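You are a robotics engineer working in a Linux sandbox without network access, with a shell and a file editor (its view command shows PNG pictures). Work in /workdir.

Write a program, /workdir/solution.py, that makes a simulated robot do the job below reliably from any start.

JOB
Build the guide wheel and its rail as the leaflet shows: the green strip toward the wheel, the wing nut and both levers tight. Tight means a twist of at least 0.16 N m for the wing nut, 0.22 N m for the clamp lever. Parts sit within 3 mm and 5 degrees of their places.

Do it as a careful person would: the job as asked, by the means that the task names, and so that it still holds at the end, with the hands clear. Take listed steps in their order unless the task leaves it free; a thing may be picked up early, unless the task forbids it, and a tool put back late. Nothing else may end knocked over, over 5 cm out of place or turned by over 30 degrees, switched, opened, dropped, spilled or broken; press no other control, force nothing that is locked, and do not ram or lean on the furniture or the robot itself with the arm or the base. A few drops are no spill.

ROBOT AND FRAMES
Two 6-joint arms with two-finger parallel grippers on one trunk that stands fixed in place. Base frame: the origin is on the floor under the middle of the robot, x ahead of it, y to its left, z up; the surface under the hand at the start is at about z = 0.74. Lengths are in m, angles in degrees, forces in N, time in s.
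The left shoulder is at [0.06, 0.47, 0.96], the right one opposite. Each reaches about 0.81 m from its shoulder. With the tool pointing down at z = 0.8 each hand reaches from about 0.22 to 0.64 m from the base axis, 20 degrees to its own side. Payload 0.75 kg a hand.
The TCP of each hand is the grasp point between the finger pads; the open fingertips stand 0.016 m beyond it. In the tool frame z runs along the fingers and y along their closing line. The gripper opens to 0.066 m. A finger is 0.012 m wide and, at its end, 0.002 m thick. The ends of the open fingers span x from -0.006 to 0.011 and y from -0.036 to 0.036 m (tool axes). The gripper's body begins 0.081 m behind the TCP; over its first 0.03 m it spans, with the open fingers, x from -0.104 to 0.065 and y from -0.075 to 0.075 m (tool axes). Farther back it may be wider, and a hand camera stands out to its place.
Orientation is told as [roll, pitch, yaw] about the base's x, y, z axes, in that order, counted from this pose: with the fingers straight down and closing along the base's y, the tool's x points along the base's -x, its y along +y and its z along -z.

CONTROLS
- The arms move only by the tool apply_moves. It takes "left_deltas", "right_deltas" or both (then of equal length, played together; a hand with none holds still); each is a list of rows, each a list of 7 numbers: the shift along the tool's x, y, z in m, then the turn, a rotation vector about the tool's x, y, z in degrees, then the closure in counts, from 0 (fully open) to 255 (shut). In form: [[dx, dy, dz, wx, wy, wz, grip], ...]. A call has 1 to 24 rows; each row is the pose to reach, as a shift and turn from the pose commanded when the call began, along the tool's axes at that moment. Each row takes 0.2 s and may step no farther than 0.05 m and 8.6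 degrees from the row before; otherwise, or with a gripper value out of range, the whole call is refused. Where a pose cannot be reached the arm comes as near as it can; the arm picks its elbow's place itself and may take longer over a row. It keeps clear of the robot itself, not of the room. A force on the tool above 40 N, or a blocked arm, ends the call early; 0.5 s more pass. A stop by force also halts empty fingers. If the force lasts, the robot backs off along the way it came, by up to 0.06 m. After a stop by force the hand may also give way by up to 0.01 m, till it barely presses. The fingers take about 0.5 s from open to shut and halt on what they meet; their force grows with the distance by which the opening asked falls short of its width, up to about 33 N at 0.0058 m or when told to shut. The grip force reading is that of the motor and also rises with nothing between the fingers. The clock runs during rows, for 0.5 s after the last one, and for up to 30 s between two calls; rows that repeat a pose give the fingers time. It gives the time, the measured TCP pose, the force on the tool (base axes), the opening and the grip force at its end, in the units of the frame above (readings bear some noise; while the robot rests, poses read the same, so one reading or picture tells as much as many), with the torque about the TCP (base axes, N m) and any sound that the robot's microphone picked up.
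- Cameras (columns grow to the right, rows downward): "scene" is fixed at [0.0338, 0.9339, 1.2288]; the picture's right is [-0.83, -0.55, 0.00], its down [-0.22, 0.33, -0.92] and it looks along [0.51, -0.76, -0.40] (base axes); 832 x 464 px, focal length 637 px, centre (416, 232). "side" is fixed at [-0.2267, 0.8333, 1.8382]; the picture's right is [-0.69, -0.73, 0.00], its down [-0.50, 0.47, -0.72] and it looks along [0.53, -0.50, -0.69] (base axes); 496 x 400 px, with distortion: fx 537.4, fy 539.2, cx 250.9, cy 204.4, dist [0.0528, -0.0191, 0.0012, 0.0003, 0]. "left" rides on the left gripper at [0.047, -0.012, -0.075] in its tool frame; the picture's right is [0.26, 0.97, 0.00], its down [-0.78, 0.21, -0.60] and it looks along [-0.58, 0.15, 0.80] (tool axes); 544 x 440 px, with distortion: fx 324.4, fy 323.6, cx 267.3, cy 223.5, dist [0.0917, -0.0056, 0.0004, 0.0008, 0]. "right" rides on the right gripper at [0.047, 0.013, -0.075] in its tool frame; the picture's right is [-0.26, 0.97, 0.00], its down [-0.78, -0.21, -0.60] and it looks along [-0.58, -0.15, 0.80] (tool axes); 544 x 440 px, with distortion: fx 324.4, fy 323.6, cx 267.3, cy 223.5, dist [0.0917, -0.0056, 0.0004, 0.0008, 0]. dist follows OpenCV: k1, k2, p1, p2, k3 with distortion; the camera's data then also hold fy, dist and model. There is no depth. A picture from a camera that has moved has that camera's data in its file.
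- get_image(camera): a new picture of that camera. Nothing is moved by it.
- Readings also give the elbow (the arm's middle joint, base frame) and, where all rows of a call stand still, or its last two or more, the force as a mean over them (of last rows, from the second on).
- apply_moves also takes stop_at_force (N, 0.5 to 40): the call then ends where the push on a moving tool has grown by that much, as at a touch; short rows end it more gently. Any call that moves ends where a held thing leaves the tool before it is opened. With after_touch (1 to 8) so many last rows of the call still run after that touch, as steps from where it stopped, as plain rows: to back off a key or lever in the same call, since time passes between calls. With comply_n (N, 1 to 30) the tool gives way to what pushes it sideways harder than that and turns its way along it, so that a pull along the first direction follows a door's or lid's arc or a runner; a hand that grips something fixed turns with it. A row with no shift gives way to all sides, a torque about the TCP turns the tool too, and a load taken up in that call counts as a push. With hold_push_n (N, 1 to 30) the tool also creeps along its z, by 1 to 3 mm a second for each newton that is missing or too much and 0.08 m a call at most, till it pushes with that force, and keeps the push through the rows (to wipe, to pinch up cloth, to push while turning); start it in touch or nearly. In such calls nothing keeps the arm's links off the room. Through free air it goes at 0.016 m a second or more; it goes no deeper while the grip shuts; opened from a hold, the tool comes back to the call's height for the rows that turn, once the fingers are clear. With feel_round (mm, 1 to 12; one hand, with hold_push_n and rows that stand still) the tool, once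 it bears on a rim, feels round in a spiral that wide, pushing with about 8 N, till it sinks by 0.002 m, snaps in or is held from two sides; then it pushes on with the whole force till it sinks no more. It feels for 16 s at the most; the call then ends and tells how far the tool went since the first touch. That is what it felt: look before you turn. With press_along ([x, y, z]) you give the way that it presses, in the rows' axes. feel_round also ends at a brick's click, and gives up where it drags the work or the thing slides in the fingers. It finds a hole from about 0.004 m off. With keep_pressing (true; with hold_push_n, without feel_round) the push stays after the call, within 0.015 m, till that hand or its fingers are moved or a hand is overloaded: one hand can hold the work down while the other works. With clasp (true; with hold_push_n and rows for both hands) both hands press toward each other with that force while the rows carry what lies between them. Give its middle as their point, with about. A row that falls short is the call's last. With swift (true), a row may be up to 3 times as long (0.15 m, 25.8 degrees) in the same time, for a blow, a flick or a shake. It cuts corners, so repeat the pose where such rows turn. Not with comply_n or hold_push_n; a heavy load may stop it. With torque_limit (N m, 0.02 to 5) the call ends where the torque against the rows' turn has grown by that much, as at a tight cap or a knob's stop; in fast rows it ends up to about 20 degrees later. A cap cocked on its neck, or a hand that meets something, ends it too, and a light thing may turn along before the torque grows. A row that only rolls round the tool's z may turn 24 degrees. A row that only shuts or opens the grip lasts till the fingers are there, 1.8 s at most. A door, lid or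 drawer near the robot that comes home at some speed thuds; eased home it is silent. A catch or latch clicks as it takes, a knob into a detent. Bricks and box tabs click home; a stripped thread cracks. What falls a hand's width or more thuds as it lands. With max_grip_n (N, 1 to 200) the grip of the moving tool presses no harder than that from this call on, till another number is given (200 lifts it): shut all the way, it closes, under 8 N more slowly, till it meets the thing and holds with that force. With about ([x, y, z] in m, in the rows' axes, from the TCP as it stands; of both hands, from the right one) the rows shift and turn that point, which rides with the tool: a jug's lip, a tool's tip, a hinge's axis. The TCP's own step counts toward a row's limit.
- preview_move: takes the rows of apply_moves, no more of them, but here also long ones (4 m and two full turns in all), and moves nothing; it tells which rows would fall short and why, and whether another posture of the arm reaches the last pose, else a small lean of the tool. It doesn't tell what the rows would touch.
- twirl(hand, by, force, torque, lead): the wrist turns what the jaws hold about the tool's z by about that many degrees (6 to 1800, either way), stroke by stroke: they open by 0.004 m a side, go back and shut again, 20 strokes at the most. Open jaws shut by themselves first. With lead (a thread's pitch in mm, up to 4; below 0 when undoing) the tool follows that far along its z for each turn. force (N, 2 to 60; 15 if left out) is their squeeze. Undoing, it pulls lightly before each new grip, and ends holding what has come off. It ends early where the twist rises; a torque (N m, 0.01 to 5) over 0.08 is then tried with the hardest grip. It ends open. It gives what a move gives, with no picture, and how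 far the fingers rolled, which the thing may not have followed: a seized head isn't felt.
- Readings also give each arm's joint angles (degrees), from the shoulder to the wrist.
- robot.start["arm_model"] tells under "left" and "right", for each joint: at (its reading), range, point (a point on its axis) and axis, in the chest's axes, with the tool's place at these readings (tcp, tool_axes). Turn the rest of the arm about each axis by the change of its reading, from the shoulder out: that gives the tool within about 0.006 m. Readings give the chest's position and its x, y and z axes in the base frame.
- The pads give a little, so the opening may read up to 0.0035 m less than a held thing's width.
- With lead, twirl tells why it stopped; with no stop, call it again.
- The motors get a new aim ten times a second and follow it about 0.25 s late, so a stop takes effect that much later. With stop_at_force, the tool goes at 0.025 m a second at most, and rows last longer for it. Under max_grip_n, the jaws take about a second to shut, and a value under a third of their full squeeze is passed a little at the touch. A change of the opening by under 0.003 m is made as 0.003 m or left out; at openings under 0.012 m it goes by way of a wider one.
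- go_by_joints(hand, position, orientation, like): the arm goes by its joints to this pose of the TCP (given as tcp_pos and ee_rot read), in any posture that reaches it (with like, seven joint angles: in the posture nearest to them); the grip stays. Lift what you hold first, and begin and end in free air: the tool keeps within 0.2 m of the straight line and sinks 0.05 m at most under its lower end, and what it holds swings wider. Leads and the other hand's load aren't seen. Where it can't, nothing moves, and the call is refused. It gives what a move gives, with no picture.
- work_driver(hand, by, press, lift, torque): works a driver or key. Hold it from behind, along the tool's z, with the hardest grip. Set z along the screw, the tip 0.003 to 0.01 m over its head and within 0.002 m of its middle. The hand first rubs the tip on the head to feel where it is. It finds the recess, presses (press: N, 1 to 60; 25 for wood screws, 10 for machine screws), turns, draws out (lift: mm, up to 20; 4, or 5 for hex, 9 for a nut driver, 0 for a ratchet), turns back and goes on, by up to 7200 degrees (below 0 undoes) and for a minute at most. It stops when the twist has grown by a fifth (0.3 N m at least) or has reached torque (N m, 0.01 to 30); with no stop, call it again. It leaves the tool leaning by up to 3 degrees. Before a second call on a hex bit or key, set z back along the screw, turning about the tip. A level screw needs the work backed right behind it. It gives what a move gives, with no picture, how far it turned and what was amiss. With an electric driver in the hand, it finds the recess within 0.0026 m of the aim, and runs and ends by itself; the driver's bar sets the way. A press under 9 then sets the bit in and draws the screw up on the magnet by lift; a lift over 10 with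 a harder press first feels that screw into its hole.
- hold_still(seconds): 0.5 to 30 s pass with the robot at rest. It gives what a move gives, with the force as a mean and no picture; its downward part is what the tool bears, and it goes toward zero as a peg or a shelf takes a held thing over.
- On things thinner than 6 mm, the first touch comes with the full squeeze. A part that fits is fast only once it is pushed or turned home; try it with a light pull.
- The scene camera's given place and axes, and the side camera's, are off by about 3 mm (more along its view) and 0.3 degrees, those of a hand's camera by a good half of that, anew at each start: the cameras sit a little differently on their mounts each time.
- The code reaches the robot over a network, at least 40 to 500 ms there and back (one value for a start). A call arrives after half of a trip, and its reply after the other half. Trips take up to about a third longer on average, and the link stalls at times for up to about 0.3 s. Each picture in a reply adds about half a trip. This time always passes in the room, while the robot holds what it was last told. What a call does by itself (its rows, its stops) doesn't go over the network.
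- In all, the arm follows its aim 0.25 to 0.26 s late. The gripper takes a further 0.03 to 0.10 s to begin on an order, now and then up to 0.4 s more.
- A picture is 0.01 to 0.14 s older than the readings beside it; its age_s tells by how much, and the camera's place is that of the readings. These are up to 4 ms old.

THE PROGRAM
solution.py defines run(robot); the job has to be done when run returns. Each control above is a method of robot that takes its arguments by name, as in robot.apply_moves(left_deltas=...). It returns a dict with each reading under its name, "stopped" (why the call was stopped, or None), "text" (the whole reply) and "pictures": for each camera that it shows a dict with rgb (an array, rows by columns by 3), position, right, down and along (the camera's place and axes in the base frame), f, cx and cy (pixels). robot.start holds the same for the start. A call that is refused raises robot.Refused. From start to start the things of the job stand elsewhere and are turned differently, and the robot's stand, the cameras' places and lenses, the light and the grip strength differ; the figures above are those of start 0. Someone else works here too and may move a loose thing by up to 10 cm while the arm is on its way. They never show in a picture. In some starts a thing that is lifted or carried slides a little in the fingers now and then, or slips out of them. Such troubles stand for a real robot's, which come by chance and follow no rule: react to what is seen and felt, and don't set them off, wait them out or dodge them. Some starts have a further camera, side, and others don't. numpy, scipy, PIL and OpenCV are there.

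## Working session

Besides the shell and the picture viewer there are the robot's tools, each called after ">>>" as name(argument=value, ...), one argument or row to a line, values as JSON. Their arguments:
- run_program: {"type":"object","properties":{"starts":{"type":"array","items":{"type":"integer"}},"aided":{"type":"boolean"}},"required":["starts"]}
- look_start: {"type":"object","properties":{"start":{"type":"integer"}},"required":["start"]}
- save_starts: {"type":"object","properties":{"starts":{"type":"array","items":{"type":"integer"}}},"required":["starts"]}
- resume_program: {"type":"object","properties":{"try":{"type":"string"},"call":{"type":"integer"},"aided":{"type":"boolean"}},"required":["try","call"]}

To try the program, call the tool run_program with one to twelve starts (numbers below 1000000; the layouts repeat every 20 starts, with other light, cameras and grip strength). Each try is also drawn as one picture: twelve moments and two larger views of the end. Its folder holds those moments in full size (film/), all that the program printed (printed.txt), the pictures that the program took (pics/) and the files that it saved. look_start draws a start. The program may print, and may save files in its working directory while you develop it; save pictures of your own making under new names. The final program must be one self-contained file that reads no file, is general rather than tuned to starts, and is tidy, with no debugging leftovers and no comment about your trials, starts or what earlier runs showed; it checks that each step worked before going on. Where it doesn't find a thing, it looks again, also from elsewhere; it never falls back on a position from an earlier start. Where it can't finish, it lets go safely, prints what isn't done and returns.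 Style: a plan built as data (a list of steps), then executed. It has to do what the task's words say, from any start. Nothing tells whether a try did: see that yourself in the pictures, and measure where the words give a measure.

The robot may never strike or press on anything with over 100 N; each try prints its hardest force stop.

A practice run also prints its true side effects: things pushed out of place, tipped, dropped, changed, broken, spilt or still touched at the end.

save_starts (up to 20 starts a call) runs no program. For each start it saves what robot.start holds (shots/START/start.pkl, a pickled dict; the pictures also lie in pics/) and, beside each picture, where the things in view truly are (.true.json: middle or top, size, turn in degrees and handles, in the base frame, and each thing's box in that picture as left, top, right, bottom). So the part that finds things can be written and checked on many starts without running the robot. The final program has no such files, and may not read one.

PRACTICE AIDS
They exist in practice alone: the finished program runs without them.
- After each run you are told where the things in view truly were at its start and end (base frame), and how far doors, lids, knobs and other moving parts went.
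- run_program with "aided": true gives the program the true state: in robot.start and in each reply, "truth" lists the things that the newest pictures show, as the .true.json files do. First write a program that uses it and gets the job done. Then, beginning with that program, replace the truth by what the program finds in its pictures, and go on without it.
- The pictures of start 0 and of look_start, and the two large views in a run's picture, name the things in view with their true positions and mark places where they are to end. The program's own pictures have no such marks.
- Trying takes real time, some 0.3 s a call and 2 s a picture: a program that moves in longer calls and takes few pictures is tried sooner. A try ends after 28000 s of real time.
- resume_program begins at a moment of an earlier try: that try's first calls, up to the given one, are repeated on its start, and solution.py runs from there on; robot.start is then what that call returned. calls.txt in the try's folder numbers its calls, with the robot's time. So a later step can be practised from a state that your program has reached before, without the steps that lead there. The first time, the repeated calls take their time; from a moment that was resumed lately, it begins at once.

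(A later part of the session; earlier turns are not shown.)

```bash
cd /workdir && cat src/f_room.py src/g_planner.py
```

```text
from e_parts import *  # DEV


# ---------------------------------------------------------------- room for the hand

def block(x0, x1, y0, y1, z0, z1, spacing=14):
    """Points on the faces of a box that is given in mm."""
    axes = [np.linspace(a, b, int((b - a) / spacing) + 2) for a, b in ((x0, x1), (y0, y1), (z0, z1))]
    grid = np.stack(np.meshgrid(*axes), -1).reshape(-1, 3)
    return grid[((grid == grid.min(0)) | (grid == grid.max(0))).any(1)] * MM


def finger_section(depth):
    """A finger's least and greatest x and its thickness at depths behind its tip, all in mm."""
    return np.maximum(-1 - 0.36 * depth, -28), np.minimum(8.8 + 0.22 * depth, 25), np.minimum(1.8 + 0.46 * depth, 42)


def finger_distance(points, opening):
    """About how far points in tool axes lie outside the fingers; below zero inside them."""
    x, y, z = np.moveaxis(points / MM, -1, 0)
    y, depth = np.abs(y) - opening / MM / 2, 15.9 - z
    x0, x1, thickness = finger_section(depth)
    return np.max([x0 - x, x - x1, -y, y - thickness, -depth, depth - 96], 0) * MM


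def finger_skin():
    """Points on one finger in tool axes, y counted from its inner face."""
    depth = np.r_[0, 3, 6:50:5, 56:96:10]
    x0, x1, thickness = finger_section(depth)
    return np.vstack([np.c_[x0 + (x1 - x0) * across, thickness * out, 15.9 - depth]
                      for across, out in itertools.product(np.linspace(0, 1, 5), repeat=2) if {across, out} & {0, 1}]) * MM


FINGER_SKIN = finger_skin()
BODY = np.vstack([block(-26, 26, -72, 72, -100, -78), block(-28, 28, -38, 38, -230, -100),
                  block(-112, -28, -24, 24, -140, -92), block(26, 52, -24, 24, -100, -88)])
CAMERA_BOX = block(-10, 10, -10, 10, -20, 0, 10)
BODY_MARGIN = 4 * MM

POSTS = {"axle": np.array([0, 0, 128]) * MM, "left": np.array([105.1, 115.1, 81]) * MM,
         "right": np.array([105.1, -115.1, 81]) * MM}
FIXTURES = [*PLATE, Prism(circle(15, 12), 10, 24), Prism(circle(6, 12), 24, 109), Prism(circle(4.1, 12), 109, 128),
            *[Prism(circle(4.1, 12), 10, 81, at=pose(POSTS[side] * [1, 1, 0])) for side in HANDS]]
POST_CORES = np.vstack([tip - np.outer(np.arange(2, 70, 4) * MM, UP) for tip in POSTS.values()])
LEAFLET = [Prism([[-12, 0], [200, 0], [150, 280], [115, 280]], -240, 240, at=pose(R=rx(np.pi / 2)))]
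STAND = [Prism(rectangle(-300, 205, -700, 700), 0, 835)]
BENCH_TOP = np.array([[-0.19, -0.68], [0.42, 0.68]])
Place = namedtuple("Place", "kind post seat")
WHEEL = [Place(kind, "axle", seat * MM)
         for kind, seat in (("bush", 24), ("disc", 38), ("tyre", 41.3), ("hub", 57), ("bearing", 88), ("spacer", 104))]
NUT = Place("nut", "axle", 117 * MM)
SLEEVES = [Place("sleeve", side, 10 * MM) for side in HANDS]
RAIL = Place("rail", "left", 52 * MM)
LEVERS = [Place("lever", side, 68 * MM) for side in HANDS]
PLACES = [*WHEEL, NUT, *SLEEVES, RAIL, *LEVERS]
ACROSS = rz(np.pi / 2)
KIT = ["tyre", "disc", "rail", "hub", "lever", "lever", "nut", "bush", "sleeve", "sleeve", "bearing", "spacer"]


class Thing:
    """A part, where it was last seen, and the place that it has been fitted in."""

    def __init__(self, kind, T=None):
        self.kind, self.pose, self.place = kind, T, None
        self.shape = SHAPES[kind]
        self.skin = np.vstack([prism.skin(6 * MM) for prism in self.shape])
        self.centre = (self.skin.min(0) + self.skin.max(0)) / 2

    @property
    def middle(self):
        return put(self.pose, self.centre)

    def resting(self, R):
        """The pose in which the part, turned by R, lies on the plane z = 0 with its middle over the origin."""
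        return pose([*-R[:2] @ self.centre, -(self.skin @ R[2]).min()], R)


@functools.lru_cache
def hand_skin(side, opening):
    """Points on a hand in tool axes, and the room that each should be given."""
    finger = FINGER_SKIN + [0, opening / 2, 0]
    points = np.vstack([finger, finger * [1, -1, 1], BODY, put(CAMERA_MOUNT[side], CAMERA_BOX)])
    return points, BODY_MARGIN * (np.arange(len(points)) >= 2 * len(finger))


class Solids:
    """Shapes at their poses, to be kept clear of."""

    def __init__(self, placed):
        self.prisms = [(prism, inv(T)) for shape, T in placed for prism in shape]
        hulls = [put(T, prism.hull) for shape, T in placed for prism in shape]
        self.boxes = np.array([[hull.min(0), hull.max(0)] for hull in hulls])[..., None]

    def gap(self, points, margins=0.0, enough=0.03):
        """The least distance of points, less their margins, as far as it is under enough."""
        margins, columns, least = margins + np.zeros(len(points)), points.T.copy(), enough
        low, high = self.boxes[:, 0] - max(enough, 0) - BODY_MARGIN, self.boxes[:, 1] + max(enough, 0) + BODY_MARGIN
        for i in np.flatnonzero(((low[..., 0] < columns.max(1)) & (high[..., 0] > columns.min(1))).all(1)):
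            near = np.flatnonzero(((columns > low[i]) & (columns < high[i])).all(0))
            if len(near):
                prism, into = self.prisms[i]
                least = min(least, (prism.distance(put(into, points[near])) - margins[near]).min())
        return least


class Room:
    """What stands on and round the bench."""

    def __init__(self, plate, leaflet):
        self.plate, self.leaflet = plate, leaflet
        self.things, self.missing = [], [Thing(kind) for kind in KIT]
        self.fresh = False

    def loose(self, kind=None):
        return [thing for thing in self.things if not thing.place and kind in (None, thing.kind)]

    def at(self, place):
        return next((thing for thing in self.things if thing.place == place), None)

    def lose(self, *things):
        self.things = [thing for thing in self.things if thing not in things]
        self.missing = sorted({*self.missing, *things}, key=lambda thing: KIT.index(thing.kind))

    def gain(self, thing):
        self.missing.remove(thing)
        self.things.append(thing)

    def parts(self, *left_out):
        return [(thing.shape, thing.pose) for thing in self.things if thing not in left_out]

    def contents(self, *left_out):
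        return [(FIXTURES, self.plate), (LEAFLET, self.leaflet), (STAND, np.eye(4)), *self.parts(*left_out)]

    def over(self, post, height):
        """The point on a post's axis at a height above the bench."""
        return put(self.plate, [*POSTS[post][:2], height])

    def seated(self, place):
        """The pose of a part in its place."""
        if place == RAIL:
            return self.plate @ pose([POSTS[place.post][0], 0, place.seat], ACROSS)
        return pose(self.over(place.post, place.seat))

    def on_bench(self, points, inset=0.0):
        local = put(inv(self.plate), points)[..., :2]
        return ((local > BENCH_TOP[0] + inset) & (local < BENCH_TOP[1] - inset)).all()

    def clearance(self, skin, tool, solids, enough):
        """A hand's distance from the solids and the bench."""
        points = put(tool, skin[0])
        return solids.gap(points, skin[1], min((points[:, 2] - skin[1]).min() - self.plate[2, 3], enough))
from f_room import *  # DEV


# ---------------------------------------------------------------- choosing grasps

PAD = np.array([3, 0, 6]) * MM
Grasp = namedtuple("Grasp", "hold width opening loose cost family")
Move = namedtuple("Move", "arm grasp goal")


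def pinch(height, azimuth, lean, aside=0):
    """The tool's pose in a part's frame, with the middle of the pads at a height (mm) on its axis or beside it."""
    R = leaning(azimuth * DEG, lean * DEG)
    return pose(UP * height * MM + R @ ([0, aside * MM, 0] - PAD), R)


def grasps(width, heights, leans, best, azimuths=None, aside=(0,), play=(26, 12), frame=np.eye(4), toll=0,
           lenience=15, slack=10, fits=True):
    """Pinches of a part, the first heights and plays being the better; those that fit it alike share a family."""
    return [Grasp(frame @ pinch(height, azimuth, lean, offset), width * MM, min((width + room) * MM, JAW),
                  (width + slack) * MM, toll + 0.6 * i ** 2 + 1.2 * j + ((lean - best) / lenience) ** 2,
                  fits and (height, lean, offset, azimuths and azimuth))
            for i, height in enumerate(heights) for j, room in enumerate(play) for lean in leans
            for offset in aside for azimuth in azimuths or range(0, 360, 10)]


def by_the_tips(pinches):
    """Pinches that reach as far as can be, with no more than the fingertips on the part."""
    return [grasp._replace(hold=backed(grasp.hold, 6 * MM), cost=grasp.cost + 4, family=False) for grasp in pinches]


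def either_way(pinches):
    """Pinches, and the same with the hand turned half round."""
    return pinches + [grasp._replace(hold=grasp.hold @ pose(PAD, rz(np.pi)) @ pose(-PAD)) for grasp in pinches]


def round_grasps(width, heights, best, **more):
    return grasps(width, heights, range(15, 56, 5), best, **more) + by_the_tips(grasps(width, heights[:1], [56], 56, **more))


ENDWAYS = (-20, -10, 0, 10, 20, 160, 170, 180, 190, 200)
GRASPS = {
    "bush": round_grasps(31.7, [14, 16], 30),
    "disc": round_grasps(32, [38, 45], 25),
    "tyre": round_grasps(18.4, [30, 33], 35, aside=(-44.6, 44.6), play=[18], toll=-2, slack=6),
    "hub": round_grasps(51.8, [38], 25, play=[14]),
    "bearing": round_grasps(31.4, [20], 25),
    "spacer": round_grasps(23.8, [13.5], 25),
    "nut": round_grasps(24, [13.5], 20, azimuths=ENDWAYS)
    + grasps(47.2, [25], range(0, 51, 10), 10, (90, 270), play=[18], toll=1, fits=False)
    + either_way(grasps(46.5, [17], range(30, 151, 10), 60, (-68, -90, -112), play=[18], toll=3, lenience=60, fits=False))
    + [grasp for x in (-18, 18) for grasp in grasps(6, [23], range(0, 51, 10), 10, ENDWAYS, play=[14],
                                                    frame=pose([x * MM, 0, 0]), toll=2, fits=False)],
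    "sleeve": round_grasps(32.7, [28, 38], 25),
    "rail": grasps(35, [14], range(0, 51, 10), 10, (0, 180), frame=pose([0, 4.3 * MM, 0]), fits=False),
    "lever": grasps(31.6, [10], range(45, 61, 5), 50, (-90, 90), play=[18])
    + [grasp for side, rise, skew in itertools.product((1, -1), (0, 4, 7), (0, -10, 10, -20, 20))
       for grasp in either_way(grasps(31.5, [-6, -2, 4], range(35, 146, 10), 85, [-90 * side], lenience=30,
                                      play=[room + abs(skew) / 5 for room in (24, 11, 7)],
                                      frame=pose([0, side * rise * MM, 16 * MM], ry(skew * DEG)), fits=False,
                                      toll=rise / 4 + abs(skew) / 8))]
    + [grasp for side, out, skew in itertools.product((1, -1), (30, 42, 54), range(-30, 31, 10))
       for grasp in grasps(9, [5, 9], range(0, 56, 5), 10, (skew, skew + 180), toll=out / 5 - 4 + abs(skew) / 10,
                           play=[room + abs(skew) / 4 for room in (20, 8)], fits=False,
                           frame=pose(np.array([out, 0, 38.5]) * MM, rx(-side * np.pi / 2)))],
}
WEIGHTS = {"disc": 5.0, "tyre": 2.0, "hub": 1.0, "sleeve": 1.0, "rail": 3.3}
THREADED = ("nut", "lever")
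SWING = 30 * DEG
HOVER, LIFT = 22 * MM, 30 * MM
DETOUR = 2.5
EASY_LIFT = 2.6
SPOT_ROWS = np.r_[-48:-24:6, -24:24:4, 24:49:6] / 100


def approach(tool):
    """The poses by which the open hand comes to a grasp; it looks from the first."""
    return [backed(raised(tool, 14 * MM), 60 * MM), raised(tool, 14 * MM), tool]


def strain(q, load):
    """How awkward postures are: stretched out, with a straight wrist, twisted far or near a joint's end."""
    beyond = np.maximum(q - JOINT_HIGH, JOINT_LOW - q).max(-1) / DEG
    _, _, elbow, twist, bend, roll = np.moveaxis(q / DEG, -1, 0)
    cost = ((np.minimum(elbow + 55 - 4.5 * load, 0) / 11) ** 2 + (np.minimum(bend - 28, 0) / 14) ** 2
            + 0.6 * (twist / 90) ** 2 + 0.3 * (roll / 120) ** 2 + (np.maximum(beyond + 8, 0) / 4) ** 2)
    return np.where(beyond < 0, cost, np.inf)


def follow(arm, poses, load=0, stride=50 * DEG):
    """The strain of passing through poses, for one run of poses or many side by side."""
    q = postures(arm.shoulder, np.array(poses)) - arm.errors[:6]
    smooth = (np.abs(np.diff(q, axis=0)) < stride).all((0, -1))
    return np.where(smooth, strain(q, load).max(0), np.inf)


def cheapest(options, extra, bound=np.inf):
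    """The least total cost and its option, of (cost, option) pairs whose extra cost is worked out on demand."""
    best = (bound, None)
    for cost, option in sorted(options, key=lambda pair: pair[0]):
        if cost >= best[0]:
            break
        total = cost + extra(option)
        if total < best[0]:
            best = total, option
    return best


class Planner:
    """Finds an arm, a grasp and, where need be, a stop on the bench that get a part to its place."""

    def __init__(self, room, arms, thing, gone=(), ahead=()):
        self.room, self.thing, self.load = room, thing, WEIGHTS.get(thing.kind, 0)
        self.others = room.contents(thing, *gone) + list(ahead)
        self.solids = Solids(self.others)
        self.arms, self.grasps = list(arms.values()), GRASPS[thing.kind]
        self.holds = np.array([grasp.hold for grasp in self.grasps])
        self.tolls = np.array([grasp.cost for grasp in self.grasps])
        self.far_ends = {}

    def crowding(self, arm, poses, opening, solids):
        """The cost of passing close to things with the hand; what lies under it may be closer."""
        skin, least = hand_skin(arm.side, opening), np.inf
        for tool in poses:
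            least = min(least, self.room.clearance(skin, raised(tool, 3 * MM), solids, 6 * MM))
            if least < 0:
                return np.inf
        return (max(6 * MM - least, 0) / (2 * MM)) ** 2 + 10 * max(2 - least / MM, 0)

    def grazing(self, corners, opening):
        """The cost of sweeping the fingers past the posts."""
        points = np.array([put(inv(tool) @ self.room.plate, POST_CORES) for tool in through(corners, 8 * MM)])
        return (max(11 * MM - finger_distance(points, opening).min(), 0) / (2 * MM)) ** 2

    def with_strain(self, T, costs):
        """Costs by arm and grasp, with the strain of grasping the part at pose T added."""
        axes = T[2, :3] @ self.holds[:, :3, :3]
        costs = np.where((axes[:, 2] < -0.45) & (np.abs(axes[:, 1]) < 0.25), costs + 10 * axes[:, 1] ** 2, np.inf)
        for row, arm in zip(costs, self.arms):
            hopeful = np.isfinite(row)
            row[hopeful] += follow(arm, approach(T @ self.holds[hopeful]), self.load)
            row += (max(self.load * np.linalg.norm((T[:3, 3] - arm.shoulder)[:2]) - EASY_LIFT, 0) / 0.15) ** 2
        return costs

    def with_crowding(self, T, costs, bound=np.inf, wanted=1):
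        """Costs by arm and grasp, with crowding at pose T added, for as many of the cheapest as are wanted."""
        totals, solids = np.full(costs.shape, np.inf), Solids([(self.thing.shape, T), *self.others])
        for i in zip(*np.unravel_index(np.argsort(costs, axis=None), costs.shape)):
            if costs[i] >= bound or (totals <= costs[i] + 0.2).sum() >= wanted:
                break
            arm, grasp = self.arms[i[0]], self.grasps[i[1]]
            poses = approach(T @ grasp.hold)[::-1]
            totals[i] = costs[i] + self.crowding(arm, poses, grasp.opening, solids)
            if totals[i] < bound:
                totals[i] += self.grazing(poses, grasp.opening)
        return totals

    def choice(self, costs, goal=None):
        """The least of the costs, and the move that goes with it."""
        i, j = np.unravel_index(costs.argmin(), costs.shape)
        return costs[i, j], Move(self.arms[i], self.grasps[j], goal) if costs[i, j] < np.inf else None

    def fitting(self, arm, place, grasp):
        """Cost and seated pose of the best way down a post."""
        goals = np.array([self.room.seated(place) @ pose(R=rz(a * DEG)) for a in range(0, 360, 10)])
        tools, tip = goals @ grasp.hold, POSTS[place.post][2] - place.seat
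        swing = [raised(goals @ pose(R=rz(-turn)) @ grasp.hold, tip - 5 * MM) for turn in np.linspace(0, SWING, 4)]
        down = swing if place.kind in THREADED else [tools]
        poses = np.array([raised(tools, tip + HOVER), *down, *approach(down[-1])[1::-1]])
        cost, i = cheapest(zip(follow(arm, poses, self.load) * (2 if place.kind in THREADED else 1), range(len(goals))),
                           lambda i: self.crowding(arm, poses[1:, i], grasp.loose, self.solids))
        return cost, None if i is None else goals[i]

    def onward(self, T, place):
        """Costs of going from pose T straight to a place, by arm and grasp, but for the crowding at T."""
        if place not in self.far_ends:
            families = {grasp.family: grasp for grasp in self.grasps if grasp.family}
            ends = [{family: self.fitting(arm, place, grasp)[0] for family, grasp in families.items()}
                    for arm in self.arms]
            self.far_ends[place] = np.array([[end.get(grasp.family, np.inf) for grasp in self.grasps] for end in ends])
        return self.with_strain(T, self.tolls + self.far_ends[place])

    def takings(self, wanted=1):
        """Costs of the easiest ways to take the part as it lies."""
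        T = self.thing.pose
        return self.with_crowding(T, self.with_strain(T, np.tile(self.tolls, (len(self.arms), 1))), wanted=wanted)

    def spots(self, *rests):
        """Poses on the bench where the part has room all round, lying as it does or in one of the given ways."""
        thing, R = self.thing, self.thing.pose[:3, :3]
        for rest in [R, *(rest for rest in rests if rest[2] @ R[2] < 0.9)]:
            resting = raised(thing.resting(rest), self.room.plate[2, 3])
            turns = range(0, 360, 30 if thing.kind in THREADED or tilt_of(resting) > 0.5 else 60)
            for x, y, turn in itertools.product((-0.135, -0.11, -0.04, 0.05), SPOT_ROWS, turns):
                T = pose([*put(self.room.plate, [x, y, 0])[:2], 0], rz(turn * DEG)) @ resting
                points = put(T, thing.skin[::3])
                if (self.room.on_bench(points, -0.026 if thing.kind == "disc" else 0.02)
                        and self.solids.gap(np.vstack([points, points + UP * LIFT]), enough=0.02) >= 0.02):
                    yield T

    def staging(self, goals, onward=None, bound=np.inf):
        """The best move that lays the part at one of the goals, counting the costs of going on from there."""
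        takings, best, options = self.takings(300), (bound, None), []
        for T in goals:
            later = onward(T) if onward else np.zeros(1)
            if later.min() < bound:
                there = self.with_strain(T, takings)
                options.append((there.min() + later.min(), len(options), T, there, later))
        for tried, (rough, _, T, there, later) in enumerate(sorted(options)):
            if rough >= best[0] - 0.1 * tried:
                break
            later = self.with_crowding(T, later, best[0] - there.min()).min() if onward else 0
            if later < best[0]:
                cost, move = self.choice(self.with_crowding(T, there, best[0] - later), T)
                best = min(best, (cost + later, move), key=lambda pair: pair[0])
        return best if best[1] else (np.inf, None)

    def next_move(self, place):
        """A move straight to the place, or else one that leaves the part better placed on the bench."""
        best = self.choice(self.with_crowding(self.thing.pose, self.onward(self.thing.pose, place)))
        if best[0] > DETOUR + 1:
            cost, move = self.staging(self.spots(RESTS[place.kind][0]), lambda T: self.onward(T, place), best[0] - DETOUR)
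            best = (cost + DETOUR, move) if move else best
        return best
```

```bash
cd /workdir && cat src/h_cell.py src/i_survey.py
```

```text
from g_planner import *  # DEV


# ---------------------------------------------------------------- moving about the bench

PARK = np.array([0.3, 0.45, 1.0])
PASSING = 20 * MM
SWEEP = np.array([0.7, 0.7, 0.5, 0.2, 0.25, 0.1])
SHOULDER = np.eye(6)[1]
SHRUGS = sorted(itertools.product(np.array([0, 7, 15, 28]) * DEG, repeat=2), key=sum)
RISES = sorted(itertools.product(np.array([0, 25, 50, 90, 140]) * MM, repeat=2), key=sum)


def bearing(arm, point):
    return np.arctan2(*(point - arm.shoulder)[1::-1])


def low_ways(start, goal):
    """Closely spaced poses on ways from start to goal, turning either way round; the lowest ways come first."""
    for first, last in RISES:
        a, b = raised(start, first), raised(goal, last)
        twist = twist_to(a, b)
        for turn in [twist[:3], twist[:3] - 2 * np.pi * unit(twist[:3])][:1 + (abs(twist[2]) > np.pi / 2)]:
            way = swept(a, np.r_[turn, twist[3:]], steps_for(np.r_[turn, twist[3:]], 3 * MM, DEG))
            share = np.arange(1, len(way) + 1) / len(way)
            way[:, 2, 3] -= max(twist[5], 0) * (share - share ** 2)
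            yield np.array([*between(start, a, 3 * MM), *way, *between(b, goal, 3 * MM)])


class Cell:
    """The robot at its bench: it moves the arms clear of things, and looks."""

    def __init__(self, robot):
        self.rig = Rig(robot)
        self.arms = self.rig.arms
        self.scene = Shot(robot.start["pictures"]["scene"])
        self.in_work = self.bound_for = None
        self.begin(plate_guess(self.scene)[1])

    def begin(self, plate):
        """Starts afresh from a rough pose of the plate."""
        self.room = Room(plate, leaflet_guess(self.scene, plate)[1])
        self.calibration = Calibration(self.arms, plate)

    def nearest_arm(self, point):
        return min(self.arms.values(), key=lambda arm: np.linalg.norm(point - arm.shoulder))

    def look(self, arm):
        self.rig.call("hold_still", seconds=0.5)
        shot = Shot(self.rig.call("get_image", camera=arm.side)["pictures"][arm.side], arm.camera_at(arm.q)[0])
        shot.hide_fingers(arm.tool, arm.opening)
        return shot

    def leeway(self, arm, tools):
        """By how much the hand and its load clear things, beyond what is asked, on a way through tool poses."""
        points, margins = hand_skin(arm.side, arm.opening)
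        if arm.thing:
            carried_points = put(arm.held, arm.thing.skin)
            points, margins = np.vstack([points, carried_points]), np.r_[margins, 0 * carried_points[:, 0]]
        solids = Solids(self.room.contents(arm.thing))
        gaps = np.array([self.room.clearance((points, margins), T, solids, PASSING) for T in tools])
        gone = np.r_[0, np.cumsum(np.linalg.norm(np.diff(np.array(tools)[:, :3, 3], axis=0), axis=1))]
        asked = np.minimum(PASSING, np.minimum(gaps[0] + 0.2 * gone, gaps[-1] + 0.2 * (gone[-1] - gone)))
        return (gaps - asked).min() + 2 * MM

    def travel(self, arm, goal):
        """Goes to a tool pose by the joints, with the shoulder raised on the way as far as it takes."""
        def shortfall(way):
            return max(-self.leeway(arm, [arm.tool_at(q) for a, b in itertools.pairwise(way) for q in
                                          np.linspace(a, b, int(np.linalg.norm(SWEEP * (b - a)) / 0.02) + 2)]), 0)

        end = arm.joints_for(goal)
        ways = [(0, [arm.aim, arm.aim - first * SHOULDER, end - last * SHOULDER, end]) for first, last in SHRUGS]
        if (way := cheapest(ways, shortfall, 0.8 * PASSING)[1]) is None:
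            raise Trouble(f"the {arm.side} arm has no free way")
        for a, b in itertools.pairwise(way):
            for q in np.linspace(a, b, int(np.ceil(np.abs(b - a).max() / (75 * DEG))) + 1)[1:]:
                arm.go(q)

    def carry(self, arm, goal):
        """Takes a held part to a tool pose slowly, level and low; by the joints only if there is no such way."""
        start = arm.tool_at(arm.aim)
        bearable = max(follow(arm, [T], arm.load) for T in (start, goal)) + 3
        for way in low_ways(start, goal):
            if follow(arm, way, arm.load, 6 * DEG) < bearable and self.leeway(arm, [*way[::5], goal]) >= 0:
                return arm.glide(way)
        self.travel(arm, goal)

    def park(self, arm):
        place = pose(PARK * [1, arm.sign, 1], TOOL_DOWN)
        if np.abs(twist_to(arm.tool, place)[3:]).max() > 0.05:
            self.travel(arm, place)

    def call_up(self, arm, goal):
        """Sends one arm to a tool pose, with the other one out of its way."""
        for other in self.arms.values():
            if other is not arm:
                self.park(other)
        self.travel(arm, goal)
from h_cell import *  # DEV


# ---------------------------------------------------------------- finding the parts

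SIGHT_LINE = unit([-0.36, 0, 0.93])
HIGH = BENCH + 0.195
# Views of the plate: distance, and the hand's lean, turn and roll.
PLATE_VIEWS = [(0.38, 10, 0, 0), (0.34, 25, 55, 0), (0.34, 25, -55, 0), (0.33, 30, 0, 70), (0.33, 30, 0, -70),
               (0.34, 40, 0, 0), (0.3, 35, 30, -30), (0.3, 35, -30, 30)]
PATCHES = [(-0.2, 0.06), (-0.2, 0.22), (-0.2, 0.38), (-0.2, 0.52), (-0.06, 0.46), (-0.06, 0.3), (-0.06, 0.13),
           (0.12, 0.08), (0.12, 0.23), (0.12, 0.38), (0.12, 0.53)]
CELL = 3 * MM
FARTHEST = np.array([0.83, 0.7])

# How the parts look from above as they usually lie: the colours of their prisms, the height (mm) to look at, their turns.
Look = namedtuple("Look", "colours height turns", defaults=[[0]])
WHOLE = slice(None)
LOOKS = {"tyre": Look({"orange": WHOLE}, 32), "disc": Look({"pale": WHOLE}, 4),
         "rail": Look({"pale": slice(1), "green": slice(1, 2)}, 16, range(0, 360, 3)), "hub": Look({"pale": WHOLE}, 26),
         "lever": Look({"blue": WHOLE}, 18, range(0, 360, 10)), "nut": Look({"red": WHOLE}, 16, range(0, 180, 15)),
         "bush": Look({"bronze": WHOLE}, 14), "sleeve": Look({"pale": WHOLE}, 42), "bearing": Look({"grey": WHOLE}, 16),
         "spacer": Look({"black": WHOLE}, 11)}
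PLAIN, SURE, FAIR, LIKELY = 0.5, 0.37, 0.28, 0.15


def tumbled(thing, rest):
    """How a part looks that lies in an unusual way."""
    colours = {"grey" if colour == "pale" else colour: prisms for colour, prisms in LOOKS[thing.kind].colours.items()}
    turns = range(0, 180 if thing.kind in REVERSIBLE else 360, 10)
    return Look(colours, put(thing.resting(rest), thing.centre)[2] / MM, turns)


def unsure(T, turn, shift):
    """Covariance of a loose part's pose; one that stands upright does not tilt."""
    return spread(turn if tilt_of(T) > 0.5 else [0.3, 0.3, turn], shift)


def chart(shots, grid, colours, known):
    """How far pictures agree on one of the colours at level points, where known solids do not account for it."""
    total, weights = np.zeros(grid.shape[:2], np.float32), np.full(grid.shape[:2], 1e-3, np.float32)
    coarse = cv2.resize(grid, (grid.shape[1] // 3, grid.shape[0] // 3))
    for shot in shots:
        taken = shot.hidden.copy()
        for shape, T in known:
            for prism in shape:
                cv2.fillConvexPoly(taken, cv2.convexHull(shot.project(put(T, prism.hull)).round().astype(np.int32)), 1)
        taken = cv2.dilate(taken, np.ones((5, 5), np.uint8))
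        pixels = cv2.resize(shot.project(coarse).astype(np.float32), grid.shape[1::-1])
        colour, seen = shot.colours(pixels)
        values = traits(colour, seen)
        shown = np.any([within(values, COLOURS[name]) for name in colours], 0)
        free = (cv2.remap(taken, pixels, None, cv2.INTER_NEAREST, borderValue=1) == 0) & np.isfinite(values[..., 2])
        weight = unit(shot.camera[:3, 3] - grid[free])[:, 2] ** 6
        total[free] += weight * shown[free]
        weights[free] += weight
    return total / weights


def stencil(shape, T):
    """Weights that compare the inside of a shape's outline, seen from above, with a band round it."""
    size = int(max(np.abs(put(T, prism.hull)[:, :2]).max() for prism in shape) / CELL) + 5
    points = np.mgrid[-size:size + 1, -size:size + 1, -1:0].reshape(3, -1).T * CELL
    inside = np.any([prism.hides(put(inv(T), points), put(inv(T), 10 * UP)) for prism in shape], 0)
    inside = inside.reshape(2 * size + 1, -1).astype(np.float32)
    band = cv2.dilate(inside, cv2.getStructuringElement(cv2.MORPH_ELLIPSE, (7, 7))) - inside
    return inside / inside.sum() - band / band.sum()


class Surveyor(Cell):
    """Calibrates the arms on the plate, and keeps track of the parts on the bench."""

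    def face(self, arm, target, distance, lean, turn=0, roll=0, lowest=HIGH):
        """Turns the camera to a point, with the hand leaning more than asked where reach or room call for that."""
        skin, solids, options = hand_skin(arm.side, JAW), Solids(self.room.contents()), []
        for more in range(0, 61, 5):
            R = leaning(bearing(arm, target) + turn * DEG, (lean + more) * DEG) @ rz(roll * DEG)
            T = pose(target - R @ (arm.mount[:3, 3] * [1, 0, 1] + distance * SIGHT_LINE), R)
            T = raised(T, max(lowest - T[2, 3], 0))
            options.append((follow(arm, [T]) + more / 3, T))
        T = cheapest(options, lambda T: 0 if self.room.clearance(skin, T, solids, PASSING) >= PASSING else np.inf)[1]
        if T is not None:
            self.call_up(arm, T)
        return T is not None

    def views(self, arm, targets, *view):
        return [self.look(arm) for target in targets if self.face(arm, target, *view)]

    def calibrate(self):
        for arm in self.arms.values():
            self.calibration.check_fingers(arm, self.rig.robot.start["pictures"][arm.side])
        for arm, view in itertools.product(self.arms.values(), PLATE_VIEWS):
            for shot in self.views(arm, [put(self.room.plate, [0.05, 0, 0])], *view):
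                self.calibration.check_plate(arm, shot)
                self.room.plate = self.calibration.plate
        for arm in self.arms.values():
            if sum(by is arm and q is not None for by, q, _, _ in self.calibration.sightings) < 5:
                for shot in self.views(arm, [WORK_AREA], 0.42, 0):
                    self.begin(plate_guess(shot)[1])
                raise Trouble(f"the {arm.side} hand has not seen enough of the base plate")

    def fit(self, shot, thing, guess, doubt, search, start=None):
        others = [(FIXTURES, self.room.plate), *self.room.parts(thing)]
        return Fit(shot, thing.shape, guess, doubt, search, others, start)

    def fit_lying(self, shot, thing, guess, doubt, search):
        """Fits a loose part near a guess, and also from places round it if that fit is middling."""
        fits = [self.fit(shot, thing, guess, doubt, search)]
        if 0.17 < fits[0].score < 0.5:
            fits += [self.fit(shot, thing, moved(guess, [*shift, 0]), doubt, search) for shift in circle(8 * MM, 5)]
        return max(fits, key=lambda fit: fit.support)

    def grid(self, height, around=None, radius=np.inf):
        """Points at a height over the bench and the plate, everywhere or round a point."""
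        middle = np.zeros(2) if around is None else put(inv(self.room.plate), around)[:2]
        xs, ys = (np.arange(max(low, at - radius), min(high, at + radius), CELL) for low, high, at in zip(*BENCH_TOP, middle))
        points = np.dstack([*np.meshgrid(xs, ys, indexing="ij"), np.zeros((len(xs), len(ys)))])
        on_plate = PLATE[0].distance(points.reshape(-1, 3)).reshape(len(xs), -1, 1) <= 0
        return put(self.room.plate, points + UP * (height + PLATE[0].high * on_plate))

    def likely_poses(self, shots, thing, rest, look):
        """Merits and rough poses of the patches on the bench that are most like a part that lies in a certain way."""
        grid, merits = self.grid(look.height * MM), 0
        turned = [thing.resting(rz(turn * DEG) @ rest) for turn in look.turns]
        for colour, prisms in look.colours.items():
            evidence = chart(shots, grid, [colour], self.room.contents(thing)[0 if colour in ("pale", "grey") else 1:])
            merits += np.array([cv2.filter2D(evidence, -1, stencil(thing.shape[prisms], T), borderType=cv2.BORDER_CONSTANT)
                                for T in turned]) / len(look.colours)
        merits *= (np.abs(grid[..., :2]) < FARTHEST).all(-1)
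        for _ in range(3):
            k, i, j = np.unravel_index(merits.argmax(), merits.shape)
            if merits[k, i, j] > LIKELY:
                yield merits[k, i, j], pose(grid[i, j] - UP * look.height * MM, self.room.plate[:3, :3]) @ turned[k]
            merits[:, np.linalg.norm(grid - grid[i, j], axis=-1) < 0.03] = 0

    def confirm(self, shots, thing, guess):
        """How well a part's edges match the pictures that show it best, and its pose there."""
        def worth(shot):
            ray = shot.camera[:3, 3] - guess[:3, 3]
            return shot.colours(shot.project(put(guess, thing.skin))[None])[1].mean() ** 3 * ray[2] / (ray @ ray)

        fits = [self.fit_lying(shot, thing, guess, unsure(guess, 6, [3, 3, 1]), 4) for shot in sorted(shots, key=worth)[-2:]]
        best = max(fits, key=lambda fit: fit.support)
        return sum(fit.support for fit in fits) / max(sum(fit.count for fit in fits), 12), best.pose

    def seek(self, shots, thing, least):
        """The pose of a part in pictures, if it is there; other ways of lying are tried unless the usual one is plain."""
        best = least, None
        for rest in RESTS[thing.kind]:
            usual = rest is RESTS[thing.kind][0]
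            for merit, guess in self.likely_poses(shots, thing, rest, LOOKS[thing.kind] if usual else tumbled(thing, rest)):
                if np.sqrt(merit) > best[0]:
                    score, T = self.confirm(shots, thing, guess)
                    self.note_find(thing, merit, score, T)  # DEV
                    best = max(best, (np.sqrt(merit) * score, T), key=lambda pair: pair[0])
            if usual and best[0] > PLAIN:
                break
        return best[1]

    def find(self, shots, least=SURE):
        """Looks for the missing parts in pictures, and tells whether none is missing any more."""
        for thing in [thing for thing in self.room.missing if shots]:
            if (T := self.seek(shots, thing, least)) is not None:
                if thing.kind in REVERSIBLE and T[:3, 2] @ (self.nearest_arm(T[:3, 3]).shoulder - T[:3, 3]) < 0:
                    T = T @ pose(2 * thing.centre, UPSIDE_DOWN)
                thing.pose = T
                self.room.gain(thing)
        return not self.room.missing

    def survey(self):
        """Finds all loose parts anew, looking a second time from elsewhere if need be."""
        self.room.lose(*self.room.loose())
        shots = []
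        for offset, roll, least in (((0, 0), 0, SURE), ((0.06, 0.07), 30, FAIR)):
            for arm in self.arms.values():
                targets = put(self.room.plate, np.c_[np.add(PATCHES, offset), np.zeros(len(PATCHES))] * [1, arm.sign, 1])
                shots += self.views(arm, targets, 0.4, -10, 0, roll)
            if self.find(shots, least):
                break
        self.room.fresh = True

    def relocate(self, thing):
        """Looks for a part round where it was, and else all over the bench."""
        around = thing.middle * [1, 1, 0] + UP * BENCH
        self.room.lose(thing)
        targets = around + np.array([[-0.08, 0.05, 0], [-0.08, -0.05, 0], [0.04, 0, 0]])
        if not self.find(self.views(self.nearest_arm(around), targets, 0.36, -10)):
            self.survey()

    def glance(self, arm, point):
        """Makes sure that nothing lies round a point on the bench but what is known."""
        if not self.room.fresh:
            shots = self.views(arm, [point * [1, 1, 0] + UP * BENCH], 0.36, -10)
            strange = chart(shots, self.grid(15 * MM, point, 0.13), COLOURS, self.room.contents())
            self.note_glance(shots, strange)  # DEV
            if cv2.blur(strange, (5, 5)).max() > 0.7:
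                self.survey()
                raise Trouble("something has been moved")
```

```bash
cd /workdir && cat src/j_handling.py src/k_rail.py
```

```text
from i_survey import *  # DEV


# ---------------------------------------------------------------- taking, laying and threading parts

STRIDE = 12 * MM
PRESS = 8 * MM
HOME = 2.5 * MM
MIDDLE = np.zeros(3)
# The strip in front of the plate, which both hands reach.
FRONT = [Prism(rectangle(-200, -70, -260, 260), 0, 1)]
TRIES = np.array([[0, 0, 0], [0, 0, 0], [1, 1, 0], [-1, -1, 0], [1, -1, 0], [-1, 1, 0], [0, 0, 0]]) * 1.3 * MM
SLIDES = [pose(PAD + UP * out * MM, ry(swing * DEG)) @ pose(-PAD) for out in (0, 5) for swing in (0, -9, 9, -18, 18)]
SWINGS = [pose(PAD, ry(way * swing * DEG)) @ pose(-PAD) for swing in range(27, 120, 9) for way in (1, -1)]


class Handler(Surveyor):
    """Takes parts up, lays them down and threads them on posts."""

    def check_lying(self, arm, thing):
        """Makes sure of a loose part's pose from close by."""
        shot = self.look(arm)
        fit = self.fit_lying(shot, thing, thing.pose, unsure(thing.pose, 4.5, [4, 4, 1.5]), 10)
        self.note_fit("lying", shot, thing, thing.pose, fit)  # DEV
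        if fit.score < 0.3:
            raise Trouble(f"the {thing.kind} is not where it was")
        thing.pose = fit.pose

    def check_hold(self, arm):
        """Makes sure of how a part sits in the fingers, in which it may have slid."""
        shot, thing = self.look(arm), arm.thing
        if not arm.holding:
            raise Trouble(f"the {thing.kind} has slipped out")
        axes = carried(put(arm.tool @ arm.held, MIDDLE) - put(arm.tool, PAD)) @ np.kron(np.eye(2), arm.tool[:3, :3])
        doubt = axes @ spread([1.5, 3, 1.5], [2, 0.7, 2]) @ axes.T
        fits = [self.fit(shot, thing, arm.tool @ slide @ arm.held, doubt, 6) for slide in SLIDES]
        if max(fit.score for fit in fits) < 0.42:
            turns = [pose(PAD, rot(arm.tool[2, :3] * turn * DEG)) @ pose(-PAD) for turn in range(-33, 34, 6)]
            fits += [self.fit(shot, thing, arm.tool @ slide @ arm.held, doubt, 6) for slide in SWINGS + turns]
        fit = max(fits, key=lambda fit: fit.support * (1.12 if fit is fits[0] else 1))
        self.note_fit("hold", shot, arm.thing, arm.tool @ arm.held, fit, fits)  # DEV
        if fit.score < 0.28:
            raise Trouble(f"the {thing.kind} is not seen well in the fingers")
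        arm.held = inv(arm.tool) @ fit.pose
        slide = arm.held @ arm.grasp.hold
        allowed = (16 if arm.grasp.family else 36) * DEG
        if np.linalg.norm(rotvec(slide[:3, :3])) > allowed or np.linalg.norm(put(slide, PAD) - PAD) > 9 * MM:
            raise Trouble(f"the {thing.kind} has slid too far in the fingers")

    def check_post(self, arm, thing, place, heights):
        """Looks for a part on its post near some heights over its seat, and returns how far it is from being seated."""
        shot = self.look(arm)
        turns = np.arange(0, {"nut": 180, "lever": 360}.get(thing.kind, 1), 30) * DEG
        guesses = [pose(self.room.over(place.post, place.seat + height), rz(yaw_of(thing.pose) + turn))
                   for height in heights for turn in turns]
        doubt = spread([3, 3, 20], [3, 3, 3]) if thing.kind == "tyre" else spread([0.3, 0.3, 20], [1, 1, 3])
        fits = [self.fit(shot, thing, guess, doubt, 8) for guess in guesses]
        fit = max(fits, key=lambda fit: fit.support)
        self.note_fit("post", shot, thing, guesses[0], fit, fits)  # DEV
        if fit.score < 0.26:
            raise Trouble(f"the {thing.kind} is not seen on its post")
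        off = fit.pose[:3, 3] - self.room.over(place.post, place.seat)
        if thing.kind == "tyre":
            thing.pose = fit.pose
            return max(abs(off[2]) + 0.035 * tilt_of(fit.pose), 0.8 * np.hypot(*off[:2]))
        thing.pose = pose(self.room.over(place.post, place.seat + off[2]), rz(yaw_of(fit.pose)))
        return abs(off[2])

    def come_to(self, arm, thing, grasp):
        """Sets the open fingers round a part."""
        self.check_lying(arm, thing)
        arm.grasp = grasp
        arm.jaws(grasp.opening)
        arm.creep(approach(thing.pose @ grasp.hold)[1], PAD, 15 * MM)
        self.check_lying(arm, thing)
        tool = thing.pose @ grasp.hold
        arm.creep(raised(tool, 7 * MM), PAD)
        if not arm.settle(tool, PAD, 2.7 * MM):
            raise Trouble(f"the fingers do not get round the {thing.kind}")

    def shut(self, arm, thing):
        arm.jaws(0)
        if not -4.5 * MM < arm.opening - arm.grasp.width < 3.5 * MM:
            raise Trouble(f"the fingers do not hold the {thing.kind} as they should")
        arm.thing, arm.held = thing, inv(arm.tool) @ thing.pose
        arm.held[1, 3] -= put(arm.held @ arm.grasp.hold, PAD)[1]

    def lift(self, arm):
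        """Lifts a held part straight up till it is clear of the bench and of any post that it is on."""
        T = arm.tool @ arm.held
        to_tips = put(self.room.plate, list(POSTS.values())) - T[:3, 3]
        rise = max([self.room.plate[2, 3] + LIFT - put(T, arm.thing.skin)[:, 2].min(),
                    *(z + HOVER for x, y, z in to_tips if np.hypot(x, y) < 0.01)])
        if rise > 3 * MM:
            arm.slide(raised(arm.tool, rise), 8 * MM)

    def take(self, thing, move):
        arm, grasp = move.arm, move.grasp
        for T in [thing.pose] if move.goal is None else [move.goal, thing.pose]:
            self.glance(arm, put(T @ inv(thing.pose), thing.middle))
        self.in_work, self.bound_for, self.room.fresh = thing, None, False
        self.call_up(arm, approach(thing.pose @ grasp.hold)[0])
        self.come_to(arm, thing, grasp)
        self.shut(arm, thing)
        arm.load = WEIGHTS.get(thing.kind, 0)
        self.lift(arm)
        self.check_hold(arm)

    def release(self, arm):
        """Eases off, lets go and backs away."""
        arm.load, tool = 0, arm.tool
        arm.relax()
        if arm.thing:
            arm.thing.pose = tool @ arm.held
        arm.jaws(arm.grasp.loose)
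        arm.thing = arm.grasp = None
        arm.play(through([tool, *approach(tool)[1::-1]], 10 * MM))
        arm.jaws(JAW)

    def has_room(self, arm, tool):
        return self.room.clearance(hand_skin(arm.side, arm.opening), tool, Solids(self.room.contents(arm.thing)), 0) > -4 * MM

    def lay(self, arm, goal):
        thing, self.bound_for = arm.thing, None
        self.carry(arm, raised(goal, LIFT) @ arm.grasp.hold)
        with contextlib.suppress(Trouble):
            self.check_hold(arm)
        tool = goal @ inv(arm.held)
        if follow(arm, approach(tool)) == np.inf or not self.has_room(arm, tool):
            tool = goal @ arm.grasp.hold
        lowest = min(put(tool @ arm.held, thing.skin)[:, 2].min(), put(tool, FINGER_SKIN)[:, 2].min() - 2 * MM)
        tool = raised(tool, self.room.plate[2, 3] - lowest)
        arm.creep(raised(tool, 8 * MM), PAD, 8 * MM)
        arm.slide(raised(tool, -1 * MM), 3 * MM)
        self.release(arm)
        thing.pose = moved(goal, (thing.middle - put(goal @ inv(thing.pose), thing.middle)) * [1, 1, 0])
        self.check_lying(arm, thing)

    def shift(self, thing, move):
        self.take(thing, move)
        self.lay(move.arm, move.goal)

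    def in_front(self, T, thing):
        return Solids([(FRONT, self.room.plate)]).gap(put(T, thing.skin)) < 0.01

    def lay_aside(self, thing, onward=None):
        """Moves a part to a side of the bench, if it can be so that it goes on easily from there."""
        planner = Planner(self.room, self.arms, thing)
        spots = [T for T in planner.spots()
                 if not self.in_front(T, thing) and np.linalg.norm(T[:3, 3] - thing.pose[:3, 3]) > 0.1]
        move = onward and planner.staging(spots, onward)[1] or planner.staging(spots)[1]
        if not move:
            raise Trouble(f"the {thing.kind} cannot be laid aside")
        self.shift(thing, move)

    def clear_way(self, *places):
        """Lays aside the loose parts that those in the places would shut in, or that are in the rail's way."""
        for thing in self.room.loose():
            own = [place for place in PLACES if place.kind == thing.kind and not self.room.at(place)]
            ahead = [(SHAPES[place.kind], self.room.seated(place))
                     for place in places if PLACES.index(place) < PLACES.index(own[0])]
            points = put(thing.pose, thing.skin)
            if not ahead or Solids(ahead).gap(points, enough=0.35) >= 0.35:
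                continue
            now, later = (Planner(self.room, self.arms, thing, self.room.loose(), solids) for solids in ((), ahead))
            covered = min(Solids(ahead).gap(points + UP * rise) for rise in (0, LIFT / 2, LIFT)) < 8 * MM
            in_way = RAIL in places and thing.kind == "lever" and self.in_front(thing.pose, thing)
            if covered or in_way or later.takings().min() > now.takings().min() + 3:
                place = min(own, key=lambda place: np.linalg.norm(self.room.seated(place)[:3, 3] - thing.middle))
                self.lay_aside(thing, lambda T: later.onward(T, place))

    def make_room(self, things, plan):
        """Lays aside a neighbour without which there would be a plan for one of the things."""
        for thing, other in itertools.product(things, self.room.loose()):
            near = self.in_front(other.pose, other) or np.linalg.norm(other.middle - thing.middle) < 0.25
            if other is not thing and near and plan(Planner(self.room, self.arms, thing, [other])):
                return self.lay_aside(other)
        raise Trouble(f"there is no way to move the {things[0].kind}")

    def fetch(self, place):
        """Takes a part up so that it can go on its post, laying it down on the way where need be."""
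        for _ in range(4):
            if not (things := self.room.loose(place.kind)):
                raise Trouble(f"no {place.kind} is found")
            plans = [(*Planner(self.room, self.arms, thing).next_move(place), thing) for thing in things]
            cost, move, thing = min(plans, key=lambda plan: plan[0])
            self.note_plan(place, cost, move)  # DEV
            if move is None:
                self.make_room(things, lambda planner: planner.next_move(place)[1])
            elif move.goal is None:
                self.take(thing, move)
                return move.arm
            else:
                self.shift(thing, move)
        raise Trouble(f"the {place.kind} cannot be taken so that it fits")

    def heights(self, holes, seated):
        """How far a held part is over its seated pose. holes tells for each hand the point that it answers for."""
        return {arm: (put(arm.tool @ arm.held, hole) - put(seated, hole))[2] for arm, hole in holes.items()}

    def bring(self, holes, goal, count=2):
        self.rig.play({arm: arm.line(goal @ inv(arm.held), count=count) for arm in holes})

    def check_holds(self, holes):
        for arm in holes:
            self.check_hold(arm)

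    def sink(self, holes, seated, height, enough):
        """Lowers a held part toward a height, and feels round for the hole wherever it stays higher than enough."""
        self.bring(holes, raised(seated, height), 3)
        for arm in holes:
            if self.heights(holes, seated)[arm] > enough:
                arm.feel_round()
        return max(self.heights(holes, seated).values()) <= enough

    def enter(self, holes, seated, tip):
        """Gets a part that is held over its posts onto their tips."""
        for aside in TRIES:
            self.check_holds(holes)
            if not all(self.has_room(arm, raised(seated, tip - 5 * MM) @ inv(arm.held)) for arm in holes):
                raise Trouble("the hand has no room with the part as it is held")
            for above in (14 * MM, 8 * MM, 3 * MM):
                goal = moved(seated, aside + UP * (tip + above))
                self.bring(holes, goal)
                for arm, hole in holes.items():
                    arm.allow_for(goal @ inv(arm.held), put(arm.held, hole))
            if self.sink(holes, moved(seated, aside), tip - PRESS, tip - 2.2 * MM):
                return
            self.bring(holes, raised(seated, tip + HOVER), 8)
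        raise Trouble("a part does not go onto its post")

    def lower(self, holes, seated):
        """Takes a part down its posts to its seat."""
        setbacks = 0
        while (height := max(self.heights(holes, seated).values())) > HOME:
            if not self.sink(holes, seated, max(height - STRIDE, -5 * MM), max(height - 6 * MM, HOME)):
                setbacks += 1
                if setbacks > 4:
                    raise Trouble("a part does not go down its post")
                self.bring(holes, raised(seated, max(self.heights(holes, seated).values()) + 4 * MM))
                self.check_holds(holes)

    def offer(self, arm, place):
        """Carries a part over its post; returns its seated pose and the height of the post's tip over that."""
        planner, tip = Planner(self.room, self.arms, arm.thing), POSTS[place.post][2] - place.seat
        for grasp in (arm.grasp._replace(hold=inv(arm.held)), arm.grasp):
            if (seated := planner.fitting(arm, place, grasp)[1]) is not None:
                self.bound_for = place
                self.carry(arm, raised(seated, tip + HOVER) @ grasp.hold)
                return seated, tip
        raise Trouble(f"the {place.kind} cannot be brought to its post")

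    def thread(self, place):
        """Puts a part on its post and sees that it sits on its seat."""
        if self.room.at(place):
            return
        arm = self.fetch(place)
        thing = arm.thing
        seated, tip = self.offer(arm, place)
        self.enter({arm: MIDDLE}, seated, tip)
        self.lower({arm: MIDDLE}, seated)
        self.release(arm)
        if self.check_post(arm, thing, place, [0]) > HOME:
            raise Trouble(f"the {thing.kind} does not sit on its seat")
        thing.place = place
from j_handling import *  # DEV


# ---------------------------------------------------------------- the rail

RAIL_TIP = POSTS[RAIL.post][2] - RAIL.seat
RAIL_READY = pose([-0.135, 0, 0], ACROSS)


def end_grasp(arm, lean):
    """A pinch near the arm's own end of the rail, with the fingers leaning toward its middle."""
    hold = pose([arm.sign * 133 * MM, 4.3 * MM, 0]) @ pinch(13.5, 90 + 90 * arm.sign, lean)
    return Grasp(hold, 35 * MM, 56 * MM, 45 * MM, ((lean - 25) / 15) ** 2, "end")


def entry(roll):
    """The height over its seat that the rail gets down to while it is rolled."""
    return max(RAIL_TIP - 2.5 * MM - (9.2 * np.cos(roll) - 8.2) * MM / (np.sin(roll) + 1e-9), 0)


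class RailFitter(Handler):
    """Lays the rail ready in front of the wheel, and lifts it onto the studs with both hands."""

    def rail_way(self, lying, goal):
        """The rail's poses from where it lies, over the wheel, to above the studs."""
        over = [pose(put(self.room.plate, [x, 0, 0.165]), goal[:3, :3]) for x in (-0.06, 0.06)]
        return through([raised(lying, LIFT), raised(lying, 0.14), *over, raised(goal, RAIL_TIP + HOVER)], 12 * MM)

    def rail_plan(self, planner, lying):
        """Grasps and goal: where the studs are far off, the rail is rolled toward the robot as far as need be."""
        for roll in np.arange(0, 27, 1.5) * DEG:
            goal = self.room.seated(RAIL) @ pose(R=rx(-roll))
            way = np.array([lying, *self.rail_way(lying, goal), raised(goal, entry(roll))])
            grasps = {arm: cheapest([(grasp.cost + follow(arm, way @ grasp.hold), grasp)
                                     for grasp in (end_grasp(arm, lean) for lean in range(20, 56, 5))],
                                    lambda grasp: planner.crowding(arm, approach(lying @ grasp.hold), grasp.opening,
                                                                   planner.solids))[1]
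                      for arm in self.arms.values()}
            if all(grasps.values()):
                return grasps, goal
        return None

    def rail_move(self, planner):
        """A move that lays the rail where both hands can take it, with the green strip toward the robot."""
        for y in (0, -0.03, 0.03, -0.06, 0.06):
            goal = moved(self.room.plate @ RAIL_READY, [0, y, 0])
            if planner.solids.gap(put(goal, planner.thing.skin)) > 0.01 and self.rail_plan(planner, goal):
                if move := planner.staging([goal])[1]:
                    return move
        return None

    def ready_rail(self, rail):
        """Gets the rail to lie ready, and returns the plan for going on with both hands."""
        for _ in range(4):
            planner = Planner(self.room, self.arms, rail)
            off = np.abs(twist_to(self.room.plate @ RAIL_READY, rail.pose))
            if off[:3].max() < 12 * DEG and off[3:].max() < 0.07 and (plan := self.rail_plan(planner, rail.pose)):
                return plan
            if move := self.rail_move(planner):
                self.shift(rail, move)
            else:
                self.make_room([rail], self.rail_move)
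        raise Trouble("the rail cannot be laid ready")

    def take_rail(self, rail, grasps):
        self.in_work, self.bound_for, seen = rail, None, {}
        for arm in grasps:
            self.park(arm)
        for arm, grasp in grasps.items():
            self.travel(arm, approach(rail.pose @ grasp.hold)[0])
        for arm, grasp in grasps.items():
            self.come_to(arm, rail, grasp)
            seen[arm] = rail.pose
        for arm in grasps:
            rail.pose = seen[arm]
            self.shut(arm, rail)
            arm.load = WEIGHTS["rail"] / 2
        self.rig.play({arm: between(arm.tool, raised(arm.tool, LIFT), 0, 4) for arm in grasps})
        for arm in grasps:
            self.check_hold(arm)

    def check_holds(self, holes):
        """Two hands on the rail have to agree on where it is lengthwise."""
        super().check_holds(holes)
        poses = {arm: arm.tool @ arm.held for arm in holes}
        middle = np.mean([T[:3, 3] for T in poses.values()], 0)
        for arm, T in poses.items():
            arm.held = arm.held @ pose([put(inv(T), middle)[0], 0, 0])

    def seat_rail(self, goal, seated):
        """Gets the rail onto both studs and down them; a hand that cannot follow it down lets go."""
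        holes = {arm: np.array([arm.sign * HOLE, 0, 0]) for arm in self.arms.values()}
        self.enter(holes, goal, RAIL_TIP)
        level = np.array([raised(seated, RAIL_TIP - PRESS), seated])
        for arm in self.arms.values():
            if follow(arm, level @ arm.grasp.hold) == np.inf:
                self.release(arm)
                del holes[arm]
        if holes:
            self.bring(holes, level[0], 4)
            self.lower(holes, seated)
        for arm in holes:
            self.release(arm)

    def check_rail(self, rail, arms):
        """Sees that the ends of the rail lie on their sleeves."""
        seated = self.room.seated(RAIL)
        for arm in arms:
            fit = self.fit(self.look(arm), rail, seated, spread([3, 1, 0.3], [1, 1, 3]), 8)
            hole = [arm.sign * HOLE, 0, 0]
            if fit.score < 0.4 or np.abs(put(fit.pose, hole) - put(seated, hole)).max() > 5 * MM:
                raise Trouble("the rail does not lie on its sleeves")
        rail.pose = seated

    def fit_rail(self, place):
        if self.room.at(place):
            return
        if not self.room.loose("rail"):
            raise Trouble("the rail is not found")
        rail, = self.room.loose("rail")
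        self.clear_way(RAIL)
        grasps, goal = self.ready_rail(rail)
        self.trail = np.array([rail.pose, *self.rail_way(rail.pose, goal)])
        self.take_rail(rail, grasps)
        self.rig.play({arm: self.trail[1:] @ inv(arm.held) for arm in grasps})
        self.bound_for = place
        self.seat_rail(goal, self.room.seated(RAIL))
        self.check_rail(rail, grasps)
        rail.place = place

    def take_rail_back(self, arms):
        """Lays the rail down where it was taken, going back the way that it came."""
        now, self.bound_for = arms[0].tool @ arms[0].held, None
        way = through([now, *self.trail[nearest(self.trail, now)::-1]], 13 * MM)
        self.rig.play({arm: way @ inv(arm.held) for arm in arms})
        for arm in arms:
            self.release(arm)
```

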